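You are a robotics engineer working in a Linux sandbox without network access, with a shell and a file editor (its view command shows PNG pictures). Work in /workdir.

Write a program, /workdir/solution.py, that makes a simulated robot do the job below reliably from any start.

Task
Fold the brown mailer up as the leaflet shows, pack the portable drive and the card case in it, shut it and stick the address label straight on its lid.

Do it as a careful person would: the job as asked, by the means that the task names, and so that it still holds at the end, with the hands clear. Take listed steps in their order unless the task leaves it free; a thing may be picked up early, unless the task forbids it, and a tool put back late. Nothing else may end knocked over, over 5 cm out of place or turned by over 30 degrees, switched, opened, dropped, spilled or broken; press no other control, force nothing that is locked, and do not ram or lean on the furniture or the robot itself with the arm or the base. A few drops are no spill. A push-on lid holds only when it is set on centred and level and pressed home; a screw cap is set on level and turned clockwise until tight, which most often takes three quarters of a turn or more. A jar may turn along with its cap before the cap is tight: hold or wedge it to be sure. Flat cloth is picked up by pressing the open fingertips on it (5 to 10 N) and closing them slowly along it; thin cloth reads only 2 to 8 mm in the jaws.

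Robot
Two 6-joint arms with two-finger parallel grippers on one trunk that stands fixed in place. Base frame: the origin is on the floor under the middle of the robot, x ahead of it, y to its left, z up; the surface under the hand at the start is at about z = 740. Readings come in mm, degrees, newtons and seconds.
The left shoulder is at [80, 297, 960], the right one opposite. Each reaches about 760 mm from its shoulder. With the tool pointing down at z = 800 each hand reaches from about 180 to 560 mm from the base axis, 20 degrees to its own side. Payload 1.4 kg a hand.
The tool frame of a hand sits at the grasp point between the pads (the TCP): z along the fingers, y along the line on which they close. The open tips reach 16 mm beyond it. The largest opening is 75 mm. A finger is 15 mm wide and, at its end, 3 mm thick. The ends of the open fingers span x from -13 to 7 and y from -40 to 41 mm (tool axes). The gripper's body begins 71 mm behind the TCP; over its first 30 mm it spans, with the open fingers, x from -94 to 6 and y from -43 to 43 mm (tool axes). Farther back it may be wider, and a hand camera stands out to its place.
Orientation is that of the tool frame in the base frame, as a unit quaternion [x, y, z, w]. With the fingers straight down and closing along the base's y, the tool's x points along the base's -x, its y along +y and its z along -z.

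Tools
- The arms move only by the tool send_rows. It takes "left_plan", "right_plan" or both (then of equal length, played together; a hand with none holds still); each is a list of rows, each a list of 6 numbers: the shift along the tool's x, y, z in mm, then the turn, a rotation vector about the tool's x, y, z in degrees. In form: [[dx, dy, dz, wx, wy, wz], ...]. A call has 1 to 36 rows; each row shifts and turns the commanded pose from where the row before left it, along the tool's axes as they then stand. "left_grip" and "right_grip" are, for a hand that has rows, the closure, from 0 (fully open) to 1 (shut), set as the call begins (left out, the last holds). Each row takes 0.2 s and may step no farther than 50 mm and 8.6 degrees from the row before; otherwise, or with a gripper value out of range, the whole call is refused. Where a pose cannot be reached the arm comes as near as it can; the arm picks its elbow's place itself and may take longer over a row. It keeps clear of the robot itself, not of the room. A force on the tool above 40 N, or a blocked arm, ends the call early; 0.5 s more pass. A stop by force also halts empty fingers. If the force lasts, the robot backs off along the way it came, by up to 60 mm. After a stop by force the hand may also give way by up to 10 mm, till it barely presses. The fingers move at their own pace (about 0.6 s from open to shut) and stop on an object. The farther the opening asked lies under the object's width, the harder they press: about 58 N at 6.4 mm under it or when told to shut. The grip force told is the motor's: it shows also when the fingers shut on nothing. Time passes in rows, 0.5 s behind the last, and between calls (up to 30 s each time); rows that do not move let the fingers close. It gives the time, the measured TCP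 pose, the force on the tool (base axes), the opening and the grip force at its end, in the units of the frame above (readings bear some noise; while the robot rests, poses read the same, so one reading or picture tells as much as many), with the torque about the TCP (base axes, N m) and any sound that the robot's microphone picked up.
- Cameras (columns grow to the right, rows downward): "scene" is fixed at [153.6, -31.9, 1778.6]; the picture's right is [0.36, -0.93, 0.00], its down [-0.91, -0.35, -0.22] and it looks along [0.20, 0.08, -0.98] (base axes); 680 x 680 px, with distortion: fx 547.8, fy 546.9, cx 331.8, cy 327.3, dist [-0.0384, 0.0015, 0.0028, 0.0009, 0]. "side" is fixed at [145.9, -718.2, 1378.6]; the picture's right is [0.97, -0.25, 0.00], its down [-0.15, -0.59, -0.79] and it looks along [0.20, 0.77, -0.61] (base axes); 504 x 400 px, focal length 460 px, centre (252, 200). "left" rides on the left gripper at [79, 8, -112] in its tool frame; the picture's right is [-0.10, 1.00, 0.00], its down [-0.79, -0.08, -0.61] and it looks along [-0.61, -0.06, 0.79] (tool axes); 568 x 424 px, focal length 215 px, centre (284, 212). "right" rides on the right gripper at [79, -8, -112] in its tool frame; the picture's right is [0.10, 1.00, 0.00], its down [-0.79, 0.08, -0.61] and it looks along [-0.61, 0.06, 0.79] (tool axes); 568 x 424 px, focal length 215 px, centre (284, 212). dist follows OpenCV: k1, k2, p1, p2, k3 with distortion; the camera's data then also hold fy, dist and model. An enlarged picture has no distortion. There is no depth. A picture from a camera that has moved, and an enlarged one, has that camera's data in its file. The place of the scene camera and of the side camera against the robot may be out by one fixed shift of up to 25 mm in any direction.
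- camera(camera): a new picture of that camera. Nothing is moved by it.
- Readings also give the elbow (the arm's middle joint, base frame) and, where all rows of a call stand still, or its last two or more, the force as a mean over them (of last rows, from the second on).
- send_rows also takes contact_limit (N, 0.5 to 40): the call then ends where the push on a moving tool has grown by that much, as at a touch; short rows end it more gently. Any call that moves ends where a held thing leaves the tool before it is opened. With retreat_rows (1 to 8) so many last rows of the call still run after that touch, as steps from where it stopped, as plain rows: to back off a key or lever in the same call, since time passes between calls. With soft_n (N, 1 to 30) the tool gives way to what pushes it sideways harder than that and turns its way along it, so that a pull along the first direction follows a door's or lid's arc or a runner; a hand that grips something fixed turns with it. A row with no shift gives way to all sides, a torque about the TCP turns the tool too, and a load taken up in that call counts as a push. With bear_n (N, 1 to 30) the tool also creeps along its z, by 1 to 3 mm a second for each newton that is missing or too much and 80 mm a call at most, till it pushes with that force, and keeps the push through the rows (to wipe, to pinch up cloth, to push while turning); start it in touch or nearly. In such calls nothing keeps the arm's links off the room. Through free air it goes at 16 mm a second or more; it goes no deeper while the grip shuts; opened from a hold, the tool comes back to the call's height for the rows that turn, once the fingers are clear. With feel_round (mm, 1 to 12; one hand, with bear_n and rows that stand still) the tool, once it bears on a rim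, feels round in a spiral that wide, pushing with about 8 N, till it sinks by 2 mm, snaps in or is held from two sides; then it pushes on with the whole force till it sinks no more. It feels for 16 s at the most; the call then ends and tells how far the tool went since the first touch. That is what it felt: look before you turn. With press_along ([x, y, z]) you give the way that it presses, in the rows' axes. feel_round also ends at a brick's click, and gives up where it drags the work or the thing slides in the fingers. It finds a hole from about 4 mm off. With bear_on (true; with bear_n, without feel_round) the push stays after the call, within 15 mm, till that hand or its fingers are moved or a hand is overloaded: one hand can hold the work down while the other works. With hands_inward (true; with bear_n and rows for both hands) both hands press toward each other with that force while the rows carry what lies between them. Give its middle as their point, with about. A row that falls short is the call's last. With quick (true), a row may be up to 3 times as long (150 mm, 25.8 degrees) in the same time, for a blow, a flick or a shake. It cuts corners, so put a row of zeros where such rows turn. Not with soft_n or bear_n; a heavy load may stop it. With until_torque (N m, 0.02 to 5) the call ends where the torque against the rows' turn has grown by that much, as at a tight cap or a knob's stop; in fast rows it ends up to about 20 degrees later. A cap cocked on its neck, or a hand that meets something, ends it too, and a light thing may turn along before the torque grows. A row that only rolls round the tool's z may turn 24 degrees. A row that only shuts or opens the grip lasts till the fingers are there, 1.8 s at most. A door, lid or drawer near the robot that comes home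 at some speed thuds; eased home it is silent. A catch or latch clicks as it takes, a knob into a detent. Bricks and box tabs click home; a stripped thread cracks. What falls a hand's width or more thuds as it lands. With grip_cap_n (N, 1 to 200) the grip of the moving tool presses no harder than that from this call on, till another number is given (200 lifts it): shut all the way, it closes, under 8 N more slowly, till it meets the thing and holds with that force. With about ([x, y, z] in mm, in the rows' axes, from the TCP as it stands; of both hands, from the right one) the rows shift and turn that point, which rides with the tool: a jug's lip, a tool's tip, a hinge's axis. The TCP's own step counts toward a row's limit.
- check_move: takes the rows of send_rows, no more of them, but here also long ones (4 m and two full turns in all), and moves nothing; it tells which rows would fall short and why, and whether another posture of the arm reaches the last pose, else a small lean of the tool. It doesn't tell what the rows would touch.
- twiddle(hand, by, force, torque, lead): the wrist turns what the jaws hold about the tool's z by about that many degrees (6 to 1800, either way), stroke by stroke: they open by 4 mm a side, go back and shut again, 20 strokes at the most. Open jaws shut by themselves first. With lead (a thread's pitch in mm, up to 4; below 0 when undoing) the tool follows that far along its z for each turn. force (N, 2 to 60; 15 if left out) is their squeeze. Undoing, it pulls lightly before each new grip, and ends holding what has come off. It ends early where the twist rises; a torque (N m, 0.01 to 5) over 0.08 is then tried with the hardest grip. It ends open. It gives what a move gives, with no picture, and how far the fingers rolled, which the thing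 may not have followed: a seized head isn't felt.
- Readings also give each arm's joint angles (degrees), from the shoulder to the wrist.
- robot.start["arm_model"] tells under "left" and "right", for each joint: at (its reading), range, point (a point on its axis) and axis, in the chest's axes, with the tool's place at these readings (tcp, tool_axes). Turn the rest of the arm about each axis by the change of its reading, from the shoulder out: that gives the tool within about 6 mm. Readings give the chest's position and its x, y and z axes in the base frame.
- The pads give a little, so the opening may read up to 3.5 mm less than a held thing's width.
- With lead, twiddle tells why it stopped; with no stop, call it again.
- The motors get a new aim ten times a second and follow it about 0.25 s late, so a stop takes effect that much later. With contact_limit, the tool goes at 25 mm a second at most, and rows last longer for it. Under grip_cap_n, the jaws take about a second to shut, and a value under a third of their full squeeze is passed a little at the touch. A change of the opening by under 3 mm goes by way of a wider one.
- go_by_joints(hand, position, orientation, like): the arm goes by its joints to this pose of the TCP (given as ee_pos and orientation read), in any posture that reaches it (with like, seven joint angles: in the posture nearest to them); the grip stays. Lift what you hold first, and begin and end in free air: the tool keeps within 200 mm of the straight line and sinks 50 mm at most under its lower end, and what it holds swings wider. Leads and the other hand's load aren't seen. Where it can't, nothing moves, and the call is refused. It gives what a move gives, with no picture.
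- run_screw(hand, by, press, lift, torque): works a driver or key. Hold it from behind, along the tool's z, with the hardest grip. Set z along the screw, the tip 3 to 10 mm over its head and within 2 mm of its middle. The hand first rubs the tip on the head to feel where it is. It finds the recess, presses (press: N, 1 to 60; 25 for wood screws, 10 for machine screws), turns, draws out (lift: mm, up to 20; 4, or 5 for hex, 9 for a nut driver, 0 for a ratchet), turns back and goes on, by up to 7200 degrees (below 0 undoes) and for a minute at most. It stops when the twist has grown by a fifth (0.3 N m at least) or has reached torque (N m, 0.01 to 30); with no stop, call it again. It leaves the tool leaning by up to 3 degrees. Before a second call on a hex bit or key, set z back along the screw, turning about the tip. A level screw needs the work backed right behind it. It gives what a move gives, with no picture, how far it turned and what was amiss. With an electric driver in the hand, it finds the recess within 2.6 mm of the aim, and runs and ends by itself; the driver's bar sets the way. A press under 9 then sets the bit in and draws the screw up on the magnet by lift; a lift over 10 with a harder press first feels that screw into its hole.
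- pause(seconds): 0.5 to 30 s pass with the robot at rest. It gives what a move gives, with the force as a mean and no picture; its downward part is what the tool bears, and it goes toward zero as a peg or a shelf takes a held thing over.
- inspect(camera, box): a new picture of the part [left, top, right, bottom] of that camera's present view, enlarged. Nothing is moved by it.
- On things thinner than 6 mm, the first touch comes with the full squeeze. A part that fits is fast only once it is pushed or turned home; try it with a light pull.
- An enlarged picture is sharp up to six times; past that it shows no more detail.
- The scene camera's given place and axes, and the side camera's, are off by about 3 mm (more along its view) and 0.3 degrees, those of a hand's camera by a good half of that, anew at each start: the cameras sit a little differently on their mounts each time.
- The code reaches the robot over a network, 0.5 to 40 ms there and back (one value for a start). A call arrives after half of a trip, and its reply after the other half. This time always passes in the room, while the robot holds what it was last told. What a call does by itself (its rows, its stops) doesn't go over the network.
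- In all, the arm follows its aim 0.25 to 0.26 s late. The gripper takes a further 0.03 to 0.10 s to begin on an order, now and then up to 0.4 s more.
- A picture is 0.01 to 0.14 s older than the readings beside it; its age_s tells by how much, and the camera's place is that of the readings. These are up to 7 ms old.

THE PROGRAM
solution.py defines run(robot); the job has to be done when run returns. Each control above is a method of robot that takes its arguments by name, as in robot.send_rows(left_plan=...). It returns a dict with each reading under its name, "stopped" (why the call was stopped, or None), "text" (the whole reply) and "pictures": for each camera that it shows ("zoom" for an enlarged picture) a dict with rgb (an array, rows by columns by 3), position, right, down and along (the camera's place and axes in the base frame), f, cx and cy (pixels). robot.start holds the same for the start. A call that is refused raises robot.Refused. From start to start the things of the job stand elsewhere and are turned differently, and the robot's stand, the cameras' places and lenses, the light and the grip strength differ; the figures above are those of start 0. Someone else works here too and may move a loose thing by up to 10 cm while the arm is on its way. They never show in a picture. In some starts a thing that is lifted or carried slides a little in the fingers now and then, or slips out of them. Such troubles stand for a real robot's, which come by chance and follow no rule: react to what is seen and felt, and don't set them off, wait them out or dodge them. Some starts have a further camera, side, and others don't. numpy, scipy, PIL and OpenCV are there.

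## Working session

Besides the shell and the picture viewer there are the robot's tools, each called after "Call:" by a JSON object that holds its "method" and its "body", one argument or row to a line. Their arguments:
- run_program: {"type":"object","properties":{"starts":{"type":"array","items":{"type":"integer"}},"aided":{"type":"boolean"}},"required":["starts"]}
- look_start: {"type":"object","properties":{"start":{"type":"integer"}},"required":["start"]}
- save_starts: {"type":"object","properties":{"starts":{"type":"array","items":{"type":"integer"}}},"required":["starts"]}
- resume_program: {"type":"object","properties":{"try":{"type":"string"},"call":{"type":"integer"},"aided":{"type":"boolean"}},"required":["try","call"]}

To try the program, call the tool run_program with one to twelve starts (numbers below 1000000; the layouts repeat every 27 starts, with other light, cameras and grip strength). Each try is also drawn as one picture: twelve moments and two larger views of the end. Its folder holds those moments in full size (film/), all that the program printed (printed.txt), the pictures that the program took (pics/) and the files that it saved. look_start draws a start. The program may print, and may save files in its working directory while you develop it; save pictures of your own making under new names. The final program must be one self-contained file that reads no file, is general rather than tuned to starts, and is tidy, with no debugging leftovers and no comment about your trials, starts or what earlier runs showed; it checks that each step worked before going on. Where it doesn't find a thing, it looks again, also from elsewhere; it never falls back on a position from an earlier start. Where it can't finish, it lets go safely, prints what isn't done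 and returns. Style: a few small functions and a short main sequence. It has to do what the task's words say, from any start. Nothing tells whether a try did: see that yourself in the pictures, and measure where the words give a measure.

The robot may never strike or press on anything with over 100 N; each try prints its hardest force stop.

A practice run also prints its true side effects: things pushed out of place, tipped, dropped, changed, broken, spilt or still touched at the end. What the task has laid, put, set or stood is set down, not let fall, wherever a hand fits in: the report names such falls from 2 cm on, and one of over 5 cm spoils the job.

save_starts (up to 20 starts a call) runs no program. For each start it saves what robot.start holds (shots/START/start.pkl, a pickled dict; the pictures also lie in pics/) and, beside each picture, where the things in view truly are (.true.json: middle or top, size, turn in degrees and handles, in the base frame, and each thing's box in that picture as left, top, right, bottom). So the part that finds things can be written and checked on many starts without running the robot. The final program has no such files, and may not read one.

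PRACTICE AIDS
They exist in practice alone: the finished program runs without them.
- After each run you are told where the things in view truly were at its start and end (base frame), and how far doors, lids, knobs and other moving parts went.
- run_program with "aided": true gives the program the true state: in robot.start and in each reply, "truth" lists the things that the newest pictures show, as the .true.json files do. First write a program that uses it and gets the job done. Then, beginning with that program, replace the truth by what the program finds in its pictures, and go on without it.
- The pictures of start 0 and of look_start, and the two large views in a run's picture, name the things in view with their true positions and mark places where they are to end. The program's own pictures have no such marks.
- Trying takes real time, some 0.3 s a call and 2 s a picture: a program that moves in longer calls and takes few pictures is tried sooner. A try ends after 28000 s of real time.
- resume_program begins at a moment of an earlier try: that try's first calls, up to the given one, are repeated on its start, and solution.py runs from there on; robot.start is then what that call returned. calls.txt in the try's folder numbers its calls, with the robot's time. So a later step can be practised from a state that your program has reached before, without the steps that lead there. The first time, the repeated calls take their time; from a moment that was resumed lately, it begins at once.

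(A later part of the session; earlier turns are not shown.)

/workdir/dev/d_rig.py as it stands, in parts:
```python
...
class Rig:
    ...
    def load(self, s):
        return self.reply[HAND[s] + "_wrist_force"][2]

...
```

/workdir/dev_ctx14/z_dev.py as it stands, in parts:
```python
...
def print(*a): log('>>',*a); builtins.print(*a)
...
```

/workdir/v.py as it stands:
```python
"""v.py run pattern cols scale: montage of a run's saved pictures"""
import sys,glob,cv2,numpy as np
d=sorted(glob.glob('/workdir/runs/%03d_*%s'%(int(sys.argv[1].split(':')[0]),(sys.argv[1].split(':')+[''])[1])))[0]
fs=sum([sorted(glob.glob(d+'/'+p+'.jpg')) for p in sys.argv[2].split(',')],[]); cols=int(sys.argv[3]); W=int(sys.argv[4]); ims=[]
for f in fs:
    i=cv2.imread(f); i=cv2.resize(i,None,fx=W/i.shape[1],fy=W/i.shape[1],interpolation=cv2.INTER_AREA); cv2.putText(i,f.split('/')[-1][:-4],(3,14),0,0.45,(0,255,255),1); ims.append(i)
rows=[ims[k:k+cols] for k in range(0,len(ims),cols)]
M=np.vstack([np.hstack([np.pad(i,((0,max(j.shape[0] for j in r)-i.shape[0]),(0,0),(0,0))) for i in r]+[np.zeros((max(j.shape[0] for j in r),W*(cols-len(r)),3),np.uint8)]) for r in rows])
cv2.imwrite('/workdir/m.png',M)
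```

```bash
cd /workdir && awk '/^== 5/{p=1} /^== 6/{p=0} p' runs/084_start1/log.txt | cut -c1-150 | head -30; echo ----; awk '/^== 5/{p=1} /^== 6/{p=0} p' runs/084_start2/log.txt | cut -c1-150; python3 - <<'EOF'
import pickle,glob,numpy as np,re
for d in sorted(glob.glob('/workdir/runs/084_start*')):
    out=[]
    for j in ('job6','job7','job8','job9'):
        try: k=pickle.load(open(f'{d}/ck_{j}.pkl','rb'))
        except Exception: continue
        t=k['truth']; m=t['brown mailer']; a=np.radians(m['yaw']+90); R=np.array([[np.cos(a),np.sin(a)],[-np.sin(a),np.cos(a)]])
        if j in('job6','job7'): out.append(' '.join('%s %.0f,%.0f,%.0f'%(n[0],*(R@(np.array(t[n]['centre'][:2])-m['centre'][:2])),(t[n]['yaw']-m['yaw']-90+90)%180-90) for n in ('portable drive','card case')))
    print(d[-7:],out)
EOF
```

```text
== 5 packing 950 t=1277 real 2315 cpu 57
959 towed 0 l at -3 31 5 -96 -25 13 lag -24 6 -13 F 5 0 8 w 0.0
959 towed r at -5 231 130 -29 -6 28 lag 0 -1 0 F 3 0 0 w 0.0
961 towed 1 l at -19 32 6 -96 -27 12 lag -31 3 -17 F 7 3 10 w 0.0
961 towed r at -4 232 130 -29 -6 28 lag -0 -1 -0 F -2 -0 -1 w 0.0
968 look pack/bring q0.92 box 363 -21 -2 err -1 -0 -0 tL=80(seen 70) tR=82(seen 71) feR=90(seen 83) iR=98(seen 102) beL=90(seen 76) 
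971 drive 1 0.95 [575.1 375.7  -2. ] true ([575.0, 375.0, 749.0], 179.0)
973 drive 1 0.95 [575.7 375.   -1. ] true ([575.0, 375.0, 749.0], 179.0)
976 gripped l at 199 403 4 1 -28 -0 lag 0 0 2 F -1 1 0 w 53.3
984 set l at 4 -27 6 0 -29 -1 lag -0 -1 1 F -1 1 0 w 59.5
987 drive in box 0.96 [370.1 -48.7  -2.1] true ([367.0, -50.0, 752.0], 178.0)
990 card case 1 0.96 [558.  290.1 -29. ] true ([556.0, 289.0, 748.0], 151.0)
992 card case 1 0.95 [557.3 292.1 -28. ] true ([556.0, 289.0, 748.0], 151.0)
995 gripped l at 185 320 6 -26 -25 13 lag -2 0 0 F -1 -1 0 w 45.1
1005 set l at 5 36 4 -0 -28 0 lag -1 -1 -0 F -0 0 1 w 52.4
1008 card case in box 0.91 [367.8  14.3  -3.1] true ([367.0, 14.0, 751.0], 177.0)
1012 look pack q0.92 box 363 -21 -2 err -1 -0 -0 tR=82(seen 71) feR=90(seen 83) iR=98(seen 102) tL=80(seen 69) beL=90(seen 76) oL=90(seen 93) 
----
== 5 packing 760 t=1094 real 2056 cpu 46
769 towed 0 l at -8 30 4 -96 -23 13 lag -20 6 -10 F 3 -0 8 w 0.2
769 towed r at -10 231 130 -28 -6 28 lag -0 -1 0 F 2 -1 -0 w 0.0
772 towed 2 l at -18 32 1 -95 -22 7 lag -6 -21 -8 F -4 5 13 w 0.2
772 towed r at -9 231 130 -28 -7 28 lag -1 -1 -0 F -1 1 -1 w 0.0
779 look pack/bring q0.93 box 365 -19 -5 err 1 1 -0 tL=82(seen 69) tR=88(seen 69) feL=90(seen 82) iL=98 beL=90(seen 82) 
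782 drive 1 0.96 [567.9 410.4   0. ] true ([570.0, 410.0, 749.0], 0.0)
784 drive 1 0.95 [568.5 409.7  -1. ] true ([570.0, 410.0, 749.0], 0.0)
787 gripped l at 160 446 5 5 -28 -2 lag 2 -0 1 F 1 -0 1 w 53.6
795 set l at 3 -27 10 0 -28 -0 lag 1 -1 -2 F -1 1 0 w 59.6
798 drive in box 0.96 [371.  -43.6  -7.5] true ([367.0, -45.0, 752.0], -7.0)
801 card case 1 0.96 [622.7 335.3 -48. ] true ([639.0, 327.0, 748.0], -47.0)
803 card case 1 0.94 [660.6 338.6 -41. ] true ([667.0, 340.0, 748.0], -40.0)
805 card case 1 0.95 [691.9 361.9 -33. ] true ([703.0, 356.0, 748.0], -34.0)
807 card case 1 0.91 [701.2 355.3 -34. ] true ([703.0, 356.0, 748.0], -34.0)
809 card case 1 0.27 [751.2 356.8 -36. ] true ([703.0, 356.0, 748.0], -34.0)
811 card case scene 0.93 [703.3 356.7 -35. ] true ([703.0, 356.0, 748.0], -34.0)
813 card case 1 0.96 [692.  360.7 -33. ] true ([703.0, 356.0, 748.0], -34.0)
815 card case 1 0.90 [678.6 364.7 -33. ] true ([703.0, 356.0, 748.0], -34.0)
817 card case 1 0.30 [745.8 356.7  36. ] true ([703.0, 356.0, 748.0], -34.0)
819 card case scene 0.93 [703.3 356.7 -35. ] true ([703.0, 356.0, 748.0], -34.0)
>> put_in: the card case is not where it was seen
820 stuck  box 365 -19 -5 err 1 1 -0  
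826 card case in box -0.40 [351.1  13.2  -2.5] true ([703.0, 356.0, 748.0], -34.0)
828 card case in box -0.30 [341.   46.4  30.5] true ([703.0, 356.0, 748.0], -34.0)
832 look pack/inside_box q0.93 box 365 -18 -6 err 1 2 -1 tL=82(seen 70) feL=90(seen 83) beL=90(seen 82) tR=88(seen 69) iR=92(seen 105) feR=90(seen 85)
834 card case scene 0.93 [704.  356.7 -35. ] true ([703.0, 356.0, 748.0], -34.0)
837 card case 1 0.61 [669.5 368.6 -35. ] true ([703.0, 356.0, 748.0], -34.0)
839 card case 1 0.82 [706.1 355.9 -34. ] true ([703.0, 356.0, 748.0], -34.0)
841 card case 1 0.61 [722.9 355.8 -34. ] true ([703.0, 356.0, 748.0], -34.0)
>> put_in: the card case lies out of reach
842 stuck  box 365 -18 -6 err 1 2 -1  
848 card case in box -0.37 [333.5  12.   -4.5] true ([703.0, 356.0, 748.0], -34.0)
850 card case in box -0.29 [335.   59.3  48.5] true ([703.0, 356.0, 748.0], -34.0)
854 look pack/inside_box q0.93 box 365 -18 -6 err 1 2 -1 tL=82(seen 70) feL=90(seen 83) beL=90(seen 82) tR=88(seen 69) iR=92(seen 105) feR=90(seen 85)
856 card case scene 0.93 [703.3 356.7 -34. ] true ([703.0, 356.0, 748.0], -34.0)
859 card case 1 0.96 [683.3 364.1 -32. ] true ([703.0, 356.0, 748.0], -34.0)
861 card case 1 0.62 [720.  354.1 -35. ] true ([703.0, 356.0, 748.0], -34.0)
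>> put_in: the card case lies out of reach
862 stuck  box 365 -18 -6 err 1 2 -1  
868 card case in box -0.40 [333.7  73.5  27.4] true ([703.0, 356.0, 748.0], -34.0)
870 card case in box -0.31 [330.8  62.8  48.4] true ([703.0, 356.0, 748.0], -34.0)
874 look pack/inside_box q0.93 box 365 -18 -6 err 1 2 -1 tL=82(seen 70) feL=90(seen 83) beL=90(seen 82) tR=88(seen 68) iR=92(seen 105) feR=90(seen 85)
876 card case scene 0.93 [704.  356.7 -35. ] true ([703.0, 356.0, 748.0], -34.0)
879 card case 1 0.76 [676.5 366.2 -34. ] true ([703.0, 356.0, 748.0], -34.0)
881 card case 1 0.74 [711.9 354.9 -36. ] true ([703.0, 356.0, 748.0], -34.0)
883 card case 1 0.79 [662.  371.5 -34. ] true ([703.0, 356.0, 748.0], -34.0)
885 card case 1 0.79 [706.7 356.3 -34. ] true ([703.0, 356.0, 748.0], -34.0)
887 card case 1 0.96 [706.7 358.4 -35. ] true ([703.0, 356.0, 748.0], -34.0)
892 gripped l at 304 408 7 -29 -38 6 lag 1 1 4 F 1 -0 -0 w 47.3
898 set l at 7 34 17 0 -37 -1 lag -3 1 -1 F -0 0 1 w 52.0
901 card case in box 0.96 [374.2  13.3 -10.5] true ([372.0, 10.0, 751.0], -9.0)
905 look pack q0.93 box 365 -18 -6 err 1 2 -1 tR=88(seen 68) iR=92(seen 105) feR=90(seen 85) tL=82(seen 71) feL=90(seen 83) beL=90(seen 82) 
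_start1 ['p 4,-29,0 c 2,35,-1', 'p -8,-50,2 c 4,34,-1']
start12 ['p 1,-29,0 c 4,35,-1', 'p 6,-26,1 c 4,35,-1']
start16 ['p -0,-32,-1 c 1,31,0', 'p 7,-25,-1 c 3,31,1']
start17 ['p 4,-28,0 c 6,35,0', 'p 8,-24,0 c 8,34,0']
_start2 ['p 6,-31,-1 c 5,31,-4', 'p 10,-25,-2 c 7,30,-4']
start20 ['p 2,-28,0 c 3,34,-3', 'p 10,-21,-1 c 6,34,-4']
start21 ['p 3,-30,0 c 4,35,0', 'p 11,-23,0 c 6,33,0']
start22 ['p 5,-30,0 c 0,34,0', 'p 8,-24,0 c 2,34,0']
start24 []
_start3 []
_start4 ['p 1,-29,0 c 1,36,-1', 'p 2,-25,0 c 2,36,-1']
_start8 ['p 4,-31,1 c 0,33,0', 'p 10,-23,0 c 2,32,0']
```

```bash
cd /workdir && for d in 082_start0 082_start7 082_start6 082_start17 084_start21; do echo == $d; grep -B1 -A9 "put_in/carry.*left the tool\|set_aside/carry.*left the tool" runs/$d/log.txt | grep -v "look pack\|^>>\|stuck" | cut -c1-150 | head -22; done
```

```text
== 082_start0
799 gripped l at 152 312 5 4 -28 -2 lag -1 1 1 F 0 -0 -0 w 53.7
  TXT 800 put_in/carry stopped in row 13 (left hand): the held thing left the tool; the commanded pose is now the measured one
807 drive in box -0.33 [390.6 -70.6  -3.2] true ([487.0, 250.0, 749.0], 175.0)
809 drive in box -0.28 [367.3 -68.6  -5.2] true ([487.0, 250.0, 749.0], 175.0)
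815 drive 1 0.95 [482.7 252.7  -3. ] true ([487.0, 250.0, 749.0], 175.0)
818 drive 1 0.96 [484.  252.8  -6. ] true ([487.0, 250.0, 749.0], 175.0)
820 drive 1 0.96 [483.9 254.1  -5. ] true ([487.0, 250.0, 749.0], 175.0)
823 gripped l at 65 278 5 -0 -28 0 lag -0 -0 1 F 0 -1 1 w 53.6
== 082_start7
730 gripped l at 169 305 8 2 -28 -1 lag -2 2 -0 F 1 -1 3 w 45.1
  TXT 731 put_in/carry stopped in row 7 (left hand): the held thing left the tool; the commanded pose is now the measured one
738 card case in box -0.18 [377.3   6.   -3.6] true ([559.0, 279.0, 748.0], -7.0)
740 card case in box -0.16 [384.7   3.9  -4.6] true ([559.0, 279.0, 748.0], -7.0)
746 card case 1 0.57 [546.  265.2  75. ] true ([559.0, 279.0, 748.0], -7.0)
749 card case 1 0.86 [561.3 276.5  -6. ] true ([559.0, 279.0, 748.0], -7.0)
751 card case 1 0.96 [560.5 276.4  -7. ] true ([559.0, 279.0, 748.0], -7.0)
755 gripped l at 158 309 5 -3 -28 1 lag 1 -1 0 F -0 1 1 w 45.1
== 082_start6
809 gripped l at 139 376 7 4 -28 -2 lag -0 -1 -1 F -1 -1 2 w 53.5
  TXT 810 put_in/carry stopped in row 10 (left hand): the held thing left the tool; the commanded pose is now the measured one
817 drive in box -0.37 [359.8 -84.8  22.7] true ([538.0, 334.0, 749.0], 0.0)
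819 drive in box -0.33 [361.9 -78.7  -8.3] true ([538.0, 334.0, 749.0], 0.0)
825 drive 1 0.84 [540. 332.  -1.] true ([538.0, 334.0, 749.0], 0.0)
828 drive 1 0.95 [538.6 334.   -1. ] true ([538.0, 334.0, 749.0], 0.0)
830 drive 1 0.95 [538.6 334.7   1. ] true ([538.0, 334.0, 749.0], 0.0)
833 gripped l at 120 366 6 5 -28 -2 lag -1 0 0 F -2 0 1 w 53.5
== 082_start17
== 084_start21
834 gripped l at 191 392 5 2 -28 -1 lag 0 1 1 F -0 -0 1 w 53.5
  TXT 835 put_in/carry stopped in row 8 (left hand): the held thing left the tool; the commanded pose is now the measured one
843 drive in box -0.42 [337.4 -90.5   9. ] true ([566.0, 362.0, 749.0], 175.0)
845 drive in box -0.29 [324.5 -22.4  -5. ] true ([566.0, 362.0, 749.0], 175.0)
851 drive scene 0.95 [566.  361.3  -5. ] true ([566.0, 362.0, 749.0], 175.0)
854 drive 1 0.96 [564.6 363.4  -6. ] true ([566.0, 362.0, 749.0], 175.0)
856 drive 1 0.95 [564.5 364.   -5. ] true ([566.0, 362.0, 749.0], 175.0)
859 gripped l at 184 393 5 -3 -28 2 lag -0 1 1 F -1 -0 -0 w 53.5
  TXT 860 put_in/carry stopped in row 14 (left hand): the held thing left the tool; the commanded pose is now the measured one
868 drive in box -0.42 [340.7 -99.8  33. ] true ([468.0, 301.0, 749.0], 176.0)
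870 drive in box -0.30 [324.5   0.2  -6. ] true ([468.0, 301.0, 749.0], 176.0)
876 drive scene 0.95 [468.7 300.   -5. ] true ([468.0, 301.0, 749.0], 176.0)
879 drive 1 0.96 [468.6 302.7  -5. ] true ([468.0, 301.0, 749.0], 176.0)
881 drive 1 0.96 [467.3 303.4  -5. ] true ([468.0, 301.0, 749.0], 176.0)
884 gripped l at 89 331 6 -3 -28 1 lag 0 1 0 F 1 1 0 w 53.2
```

```bash
cd /workdir && grep -h -E "^[0-9]+ \((88|90|92|95), " runs/08[24]_start*/log.txt | awk '{gsub(/[(,)]/,""); k=$2; d=$10-$3; a[k]=a[k]" "d; u[k]=u[k]" "$8-30} END{for(k in a){print k": dz"a[k]; print k": du"u[k]}}' | sort | cut -c1-220; grep -h -E "held [0-9]+ F" runs/08[24]_start*/log.txt | grep -o "TILT[0-9]*" | sort | uniq -c | tr '\n' ' '; for d in runs/08[24]_start*; do grep -E "held [0-9]+ F|look close_sides q" $d/log.txt | awk '/held/{n++} /look/{printf "%d ", n; n=0}'; done
```

```text
88: du 0 -1 -1 -3 0 1 -1 0 1 -4 -3 -2 1 -1 1 -1 -2 0 2 -2 1 -1 1 -1 -1 -1 -1 0 1 0 1 0 -1 16 12 -1 0 1 0
88: dz 2 -1 -1 -4 0 -1 0 -1 3 -4 -3 -2 2 -3 0 0 0 -1 2 -2 2 -2 1 -1 1 -2 0 -2 2 -1 1 -1 2 19 21 2 0 2 1
90: du 2 -2 1 -4 2 -1 1 -1 3 -5 -3 -2 3 -2 3 -1 0 -1 1 -2 -2 -3 4 0 1 -1 1 0 3 0 3 0 0 20 14 1 0 4 -2
90: dz 6 0 3 -3 5 -2 4 1 7 -3 -3 0 6 -3 6 1 4 0 1 0 -2 -1 6 1 5 0 5 -1 7 1 5 0 5 25 25 6 1 5 -3
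92: du 4 0 4 -3 5 0 4 1 5 -5 -3 0 6 -2 7 -1 3 1 0 -1 0 -2 7 2 4 1 4 2 6 2 6 1 26 21 4 2 5 -3
92: dz 8 2 5 0 8 0 6 3 9 -2 -1 3 9 0 10 4 7 3 2 3 1 2 9 4 7 4 6 3 10 5 8 4 31 31 9 4 6 -2
95: du 6 2 5 0 7 2 5 3 6 0 3 2 8 1 10 0 6 2 1 2 2 1 10 3 6 3 5 3 8 4 10 3 33 31 6 4 5 -4
95: dz 10 3 7 2 9 2 6 5 8 3 5 3 10 1 12 5 9 4 2 4 5 4 11 5 8 5 7 3 11 6 11 4 37 36 10 6 5 -4
      1 TILT1       1 TILT17       2 TILT23       3 TILT24       1 TILT27       2 TILT28       1 TILT29 2 2 2 2 2 2 2 4 2 2 3 2 2 2 2 3 2 2 2 2 4 2 2 2 3 3 2 2 2 3 2 2 0 5 5 0 0 2 2 2 2 
```

```bash
cd /workdir && grep -h -E " (peeled|hover) F" runs/08[24]_start*/log.txt | grep -o "w\[[^]]*\]" | sort | uniq -c; grep -h "label on lid" runs/08[24]_start*/log.txt | cut -c1-60; grep -h "label -1\|label scene" runs/084_start*/log.txt | cut -c1-90 | head -12; ls runs/084_start4/r10[0-3]*; python3 v.py 84:4 'r09[78]*_-1*,r10[0-3]*' 4 400 >/dev/null
```

```text
      2 w[74.3, 0.4]
      2 w[74.5, 0.4]
      2 w[74.7, 0.2]
      2 w[74.7, 0.5]
      2 w[74.8, 0.3]
      2 w[74.8, 0.4]
      2 w[74.9, 0.1]
      2 w[74.9, 0.2]
      2 w[74.9, 0.4]
      2 w[75.0, 0.1]
      2 w[75.0, 0.2]
      2 w[75.0, 0.3]
      2 w[75.0, 0.5]
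      2 w[75.0, 0.7]
      2 w[75.1, 0.5]
      2 w[75.2, 0.2]
1066 label on lid 0.77 [ 5.3 -2.8 -2. ] true ([501.0, -46.0,
946 label on lid 0.77 [2.7 0.6 0. ] true ([501.0, -48.0, 804
950 label on lid 0.78 [-3.3  1.3 -1. ] true ([499.0, -47.0, 
969 label on lid 0.77 [2.6 2.  0. ] true ([495.0, -45.0, 804
1076 label on lid 0.78 [8.6 4.  0. ] true ([505.0, -43.0, 80
1034 label on lid 0.77 [ 0.5  1.2 -1. ] true ([500.0, -41.0,
1250 label on lid 0.80 [ 2.5  0.7 -2. ] true ([497.0, -44.0,
997 label on lid 0.78 [1.3 2.  0. ] true ([496.0, -47.0, 804
1090 label on lid 0.74 [ 3.3 -1.2 -3. ] true ([502.0, -38.0,
1092 label on lid 0.77 [6. 2. 0.] true ([502.0, -49.0, 804.0
1111 label on lid 0.77 [3.9 1.4 0. ] true ([498.0, -43.0, 80
1039 label on lid 0.81 [3.2 0.6 0. ] true ([499.0, -48.0, 80
1126 label on lid 0.74 [2.5 2.  0. ] true ([499.0, -44.0, 80
1074 label on lid 0.76 [ 0.  -2.8 -3. ] true ([498.0, -50.0,
1034 label on lid 0.82 [ 1.2  0.7 -1. ] true ([498.0, -42.0,
1003 label on lid 0.77 [ 0.5  2.6 -1. ] true ([499.0, -45.0,
40 label scene 0.76 [ 477.3 -384.    18. ] true ([480.0, -385.0, 815.0], -72.0)
1189 label -1 0.93 [ 478.  -385.3   19. ] true ([480.0, -385.0, 815.0], -72.0)
40 label scene 0.88 [ 567.3 -389.4   -2. ] true ([569.0, -391.0, 815.0], -92.0)
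935 label -1 0.93 [ 569.9 -390.7   -2. ] true ([569.0, -391.0, 815.0], -92.0)
40 label scene 0.85 [ 505.3 -276.   -15. ] true ([505.0, -278.0, 815.0], -106.0)
1029 label -1 0.89 [ 505.2 -276.7  -15. ] true ([505.0, -278.0, 815.0], -106.0)
40 label scene 0.91 [ 473.3 -427.3   -1. ] true ([476.0, -432.0, 815.0], -92.0)
1031 label -1 0.87 [ 474.6 -429.3   -2. ] true ([476.0, -432.0, 815.0], -92.0)
40 label scene 0.87 [ 446.  -310.7   31. ] true ([447.0, -313.0, 815.0], -59.0)
1050 label -1 0.90 [ 445.3 -314.    31. ] true ([447.0, -313.0, 815.0], -59.0)
40 label scene 0.81 [ 521.3 -382.    -1. ] true ([522.0, -383.0, 815.0], -91.0)
977 label -1 0.90 [ 521.9 -384.    -1. ] true ([522.0, -383.0, 815.0], -91.0)
runs/084_start4/r1002_1.jpg
runs/084_start4/r1030_1.jpg
runs/084_start4/r1031_-1.jpg
runs/084_start4/r1032_scene.jpg
runs/084_start4/r1033_-1.jpg
runs/084_start4/r1034_scene.jpgTraceback (most recent call last):
  File "/workdir/v.py", line 8, in <module>
    M=np.vstack([np.hstack([np.pad(i,((0,max(j.shape[0] for j in r)-i.shape[0]),(0,0),(0,0))) for i in r]+[np.zeros((max(j.shape[0] for j in r),W*(cols-len(r)),3),np.uint8)]) for r in rows])
    return _nx.concatenate(arrs, 0, dtype=dtype, casting=casting)
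           ~~~~~~~~~~~~~~~^^^^^^^^^^^^^^^^^^^^^^^^^^^^^^^^^^^^^^^
ValueError: need at least one array to concatenate
```

View /workdir/m.png

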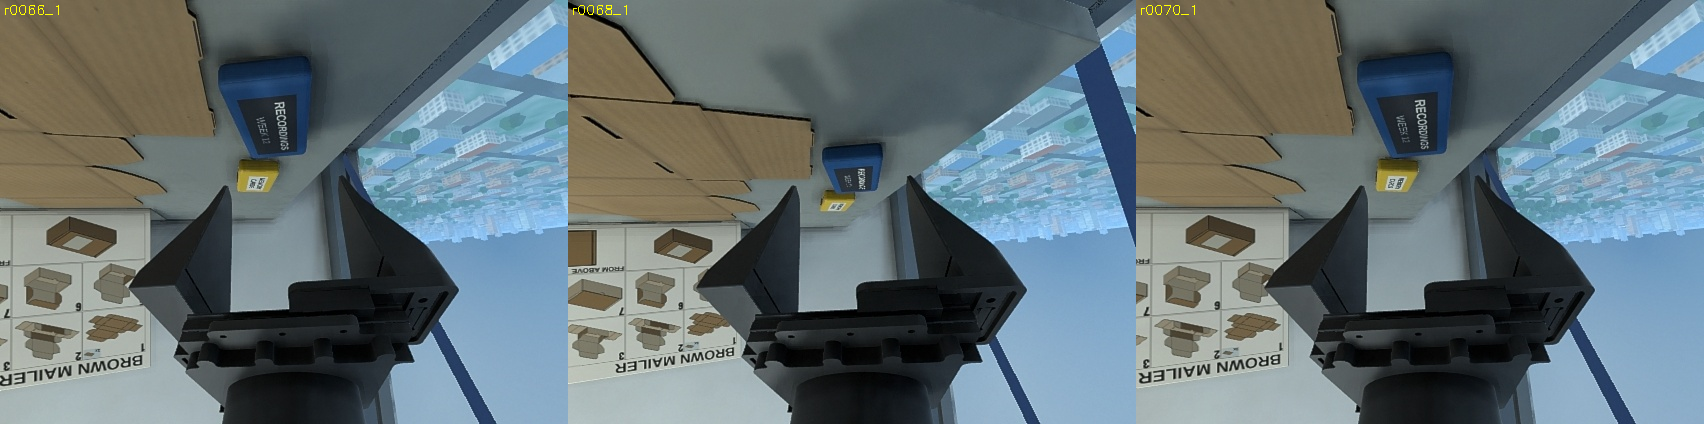

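```bash
cd /workdir && ls runs/084_start4/ | grep -E "^r09[6-9]" | tr '\n' ' '; python3 v.py 084:4 'r09[78]*,r1032*' 4 400
```

```text
r0962_1.jpg r0963_-1.jpg r0964_scene.jpg r0969_1.jpg r0970_-1.jpg r0971_scene.jpg r0973_-1.jpg r0977_-1.jpg r0980_-1.jpg r0984_1.jpg r0999_1.jpg Traceback (most recent call last):
  File "/workdir/v.py", line 8, in <module>
    M=np.vstack([np.hstack([np.pad(i,((0,max(j.shape[0] for j in r)-i.shape[0]),(0,0),(0,0))) for i in r]+[np.zeros((max(j.shape[0] for j in r),W*(cols-len(r)),3),np.uint8)]) for r in rows])
    return _nx.concatenate(arrs, 0, dtype=dtype, casting=casting)
           ~~~~~~~~~~~~~~~^^^^^^^^^^^^^^^^^^^^^^^^^^^^^^^^^^^^^^^
ValueError: need at least one array to concatenate
```

View /workdir/m.png

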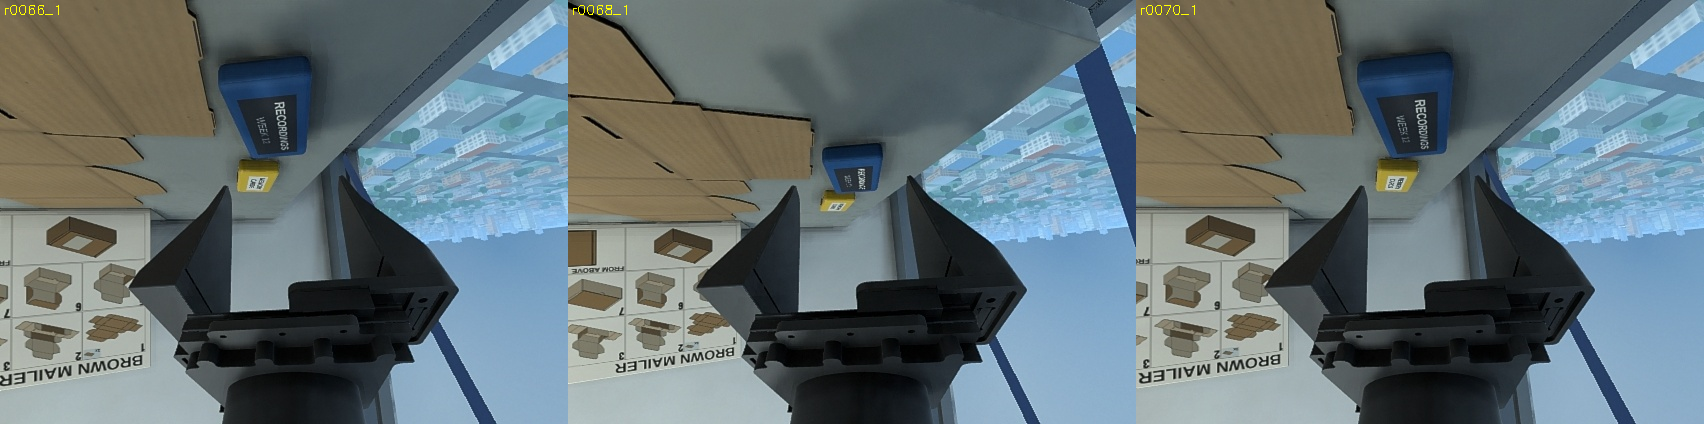

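```bash
cd /workdir && cat v.py; python3 - <<'EOF'
import cv2,numpy as np
d='/workdir/runs/084_start4/'
ims=[cv2.imread(d+n) for n in ('r0973_-1.jpg','r0977_-1.jpg','r0980_-1.jpg','r1032_scene.jpg')]
cv2.imwrite('/workdir/m.png',np.hstack([cv2.resize(i,(int(i.shape[1]*330/i.shape[0]),330)) for i in ims]))
EOF
```

```text
"""v.py run pattern cols scale: montage of a run's saved pictures"""
import sys,glob,cv2,numpy as np
d=sorted(glob.glob('/workdir/runs/%03d_*%s'%(int(sys.argv[1].split(':')[0]),(sys.argv[1].split(':')+[''])[1])))[0]
fs=sum([sorted(glob.glob(d+'/'+p+'.jpg')) for p in sys.argv[2].split(',')],[]); cols=int(sys.argv[3]); W=int(sys.argv[4]); ims=[]
for f in fs:
    i=cv2.imread(f); i=cv2.resize(i,None,fx=W/i.shape[1],fy=W/i.shape[1],interpolation=cv2.INTER_AREA); cv2.putText(i,f.split('/')[-1][:-4],(3,14),0,0.45,(0,255,255),1); ims.append(i)
rows=[ims[k:k+cols] for k in range(0,len(ims),cols)]
M=np.vstack([np.hstack([np.pad(i,((0,max(j.shape[0] for j in r)-i.shape[0]),(0,0),(0,0))) for i in r]+[np.zeros((max(j.shape[0] for j in r),W*(cols-len(r)),3),np.uint8)]) for r in rows])
cv2.imwrite('/workdir/m.png',M)
```

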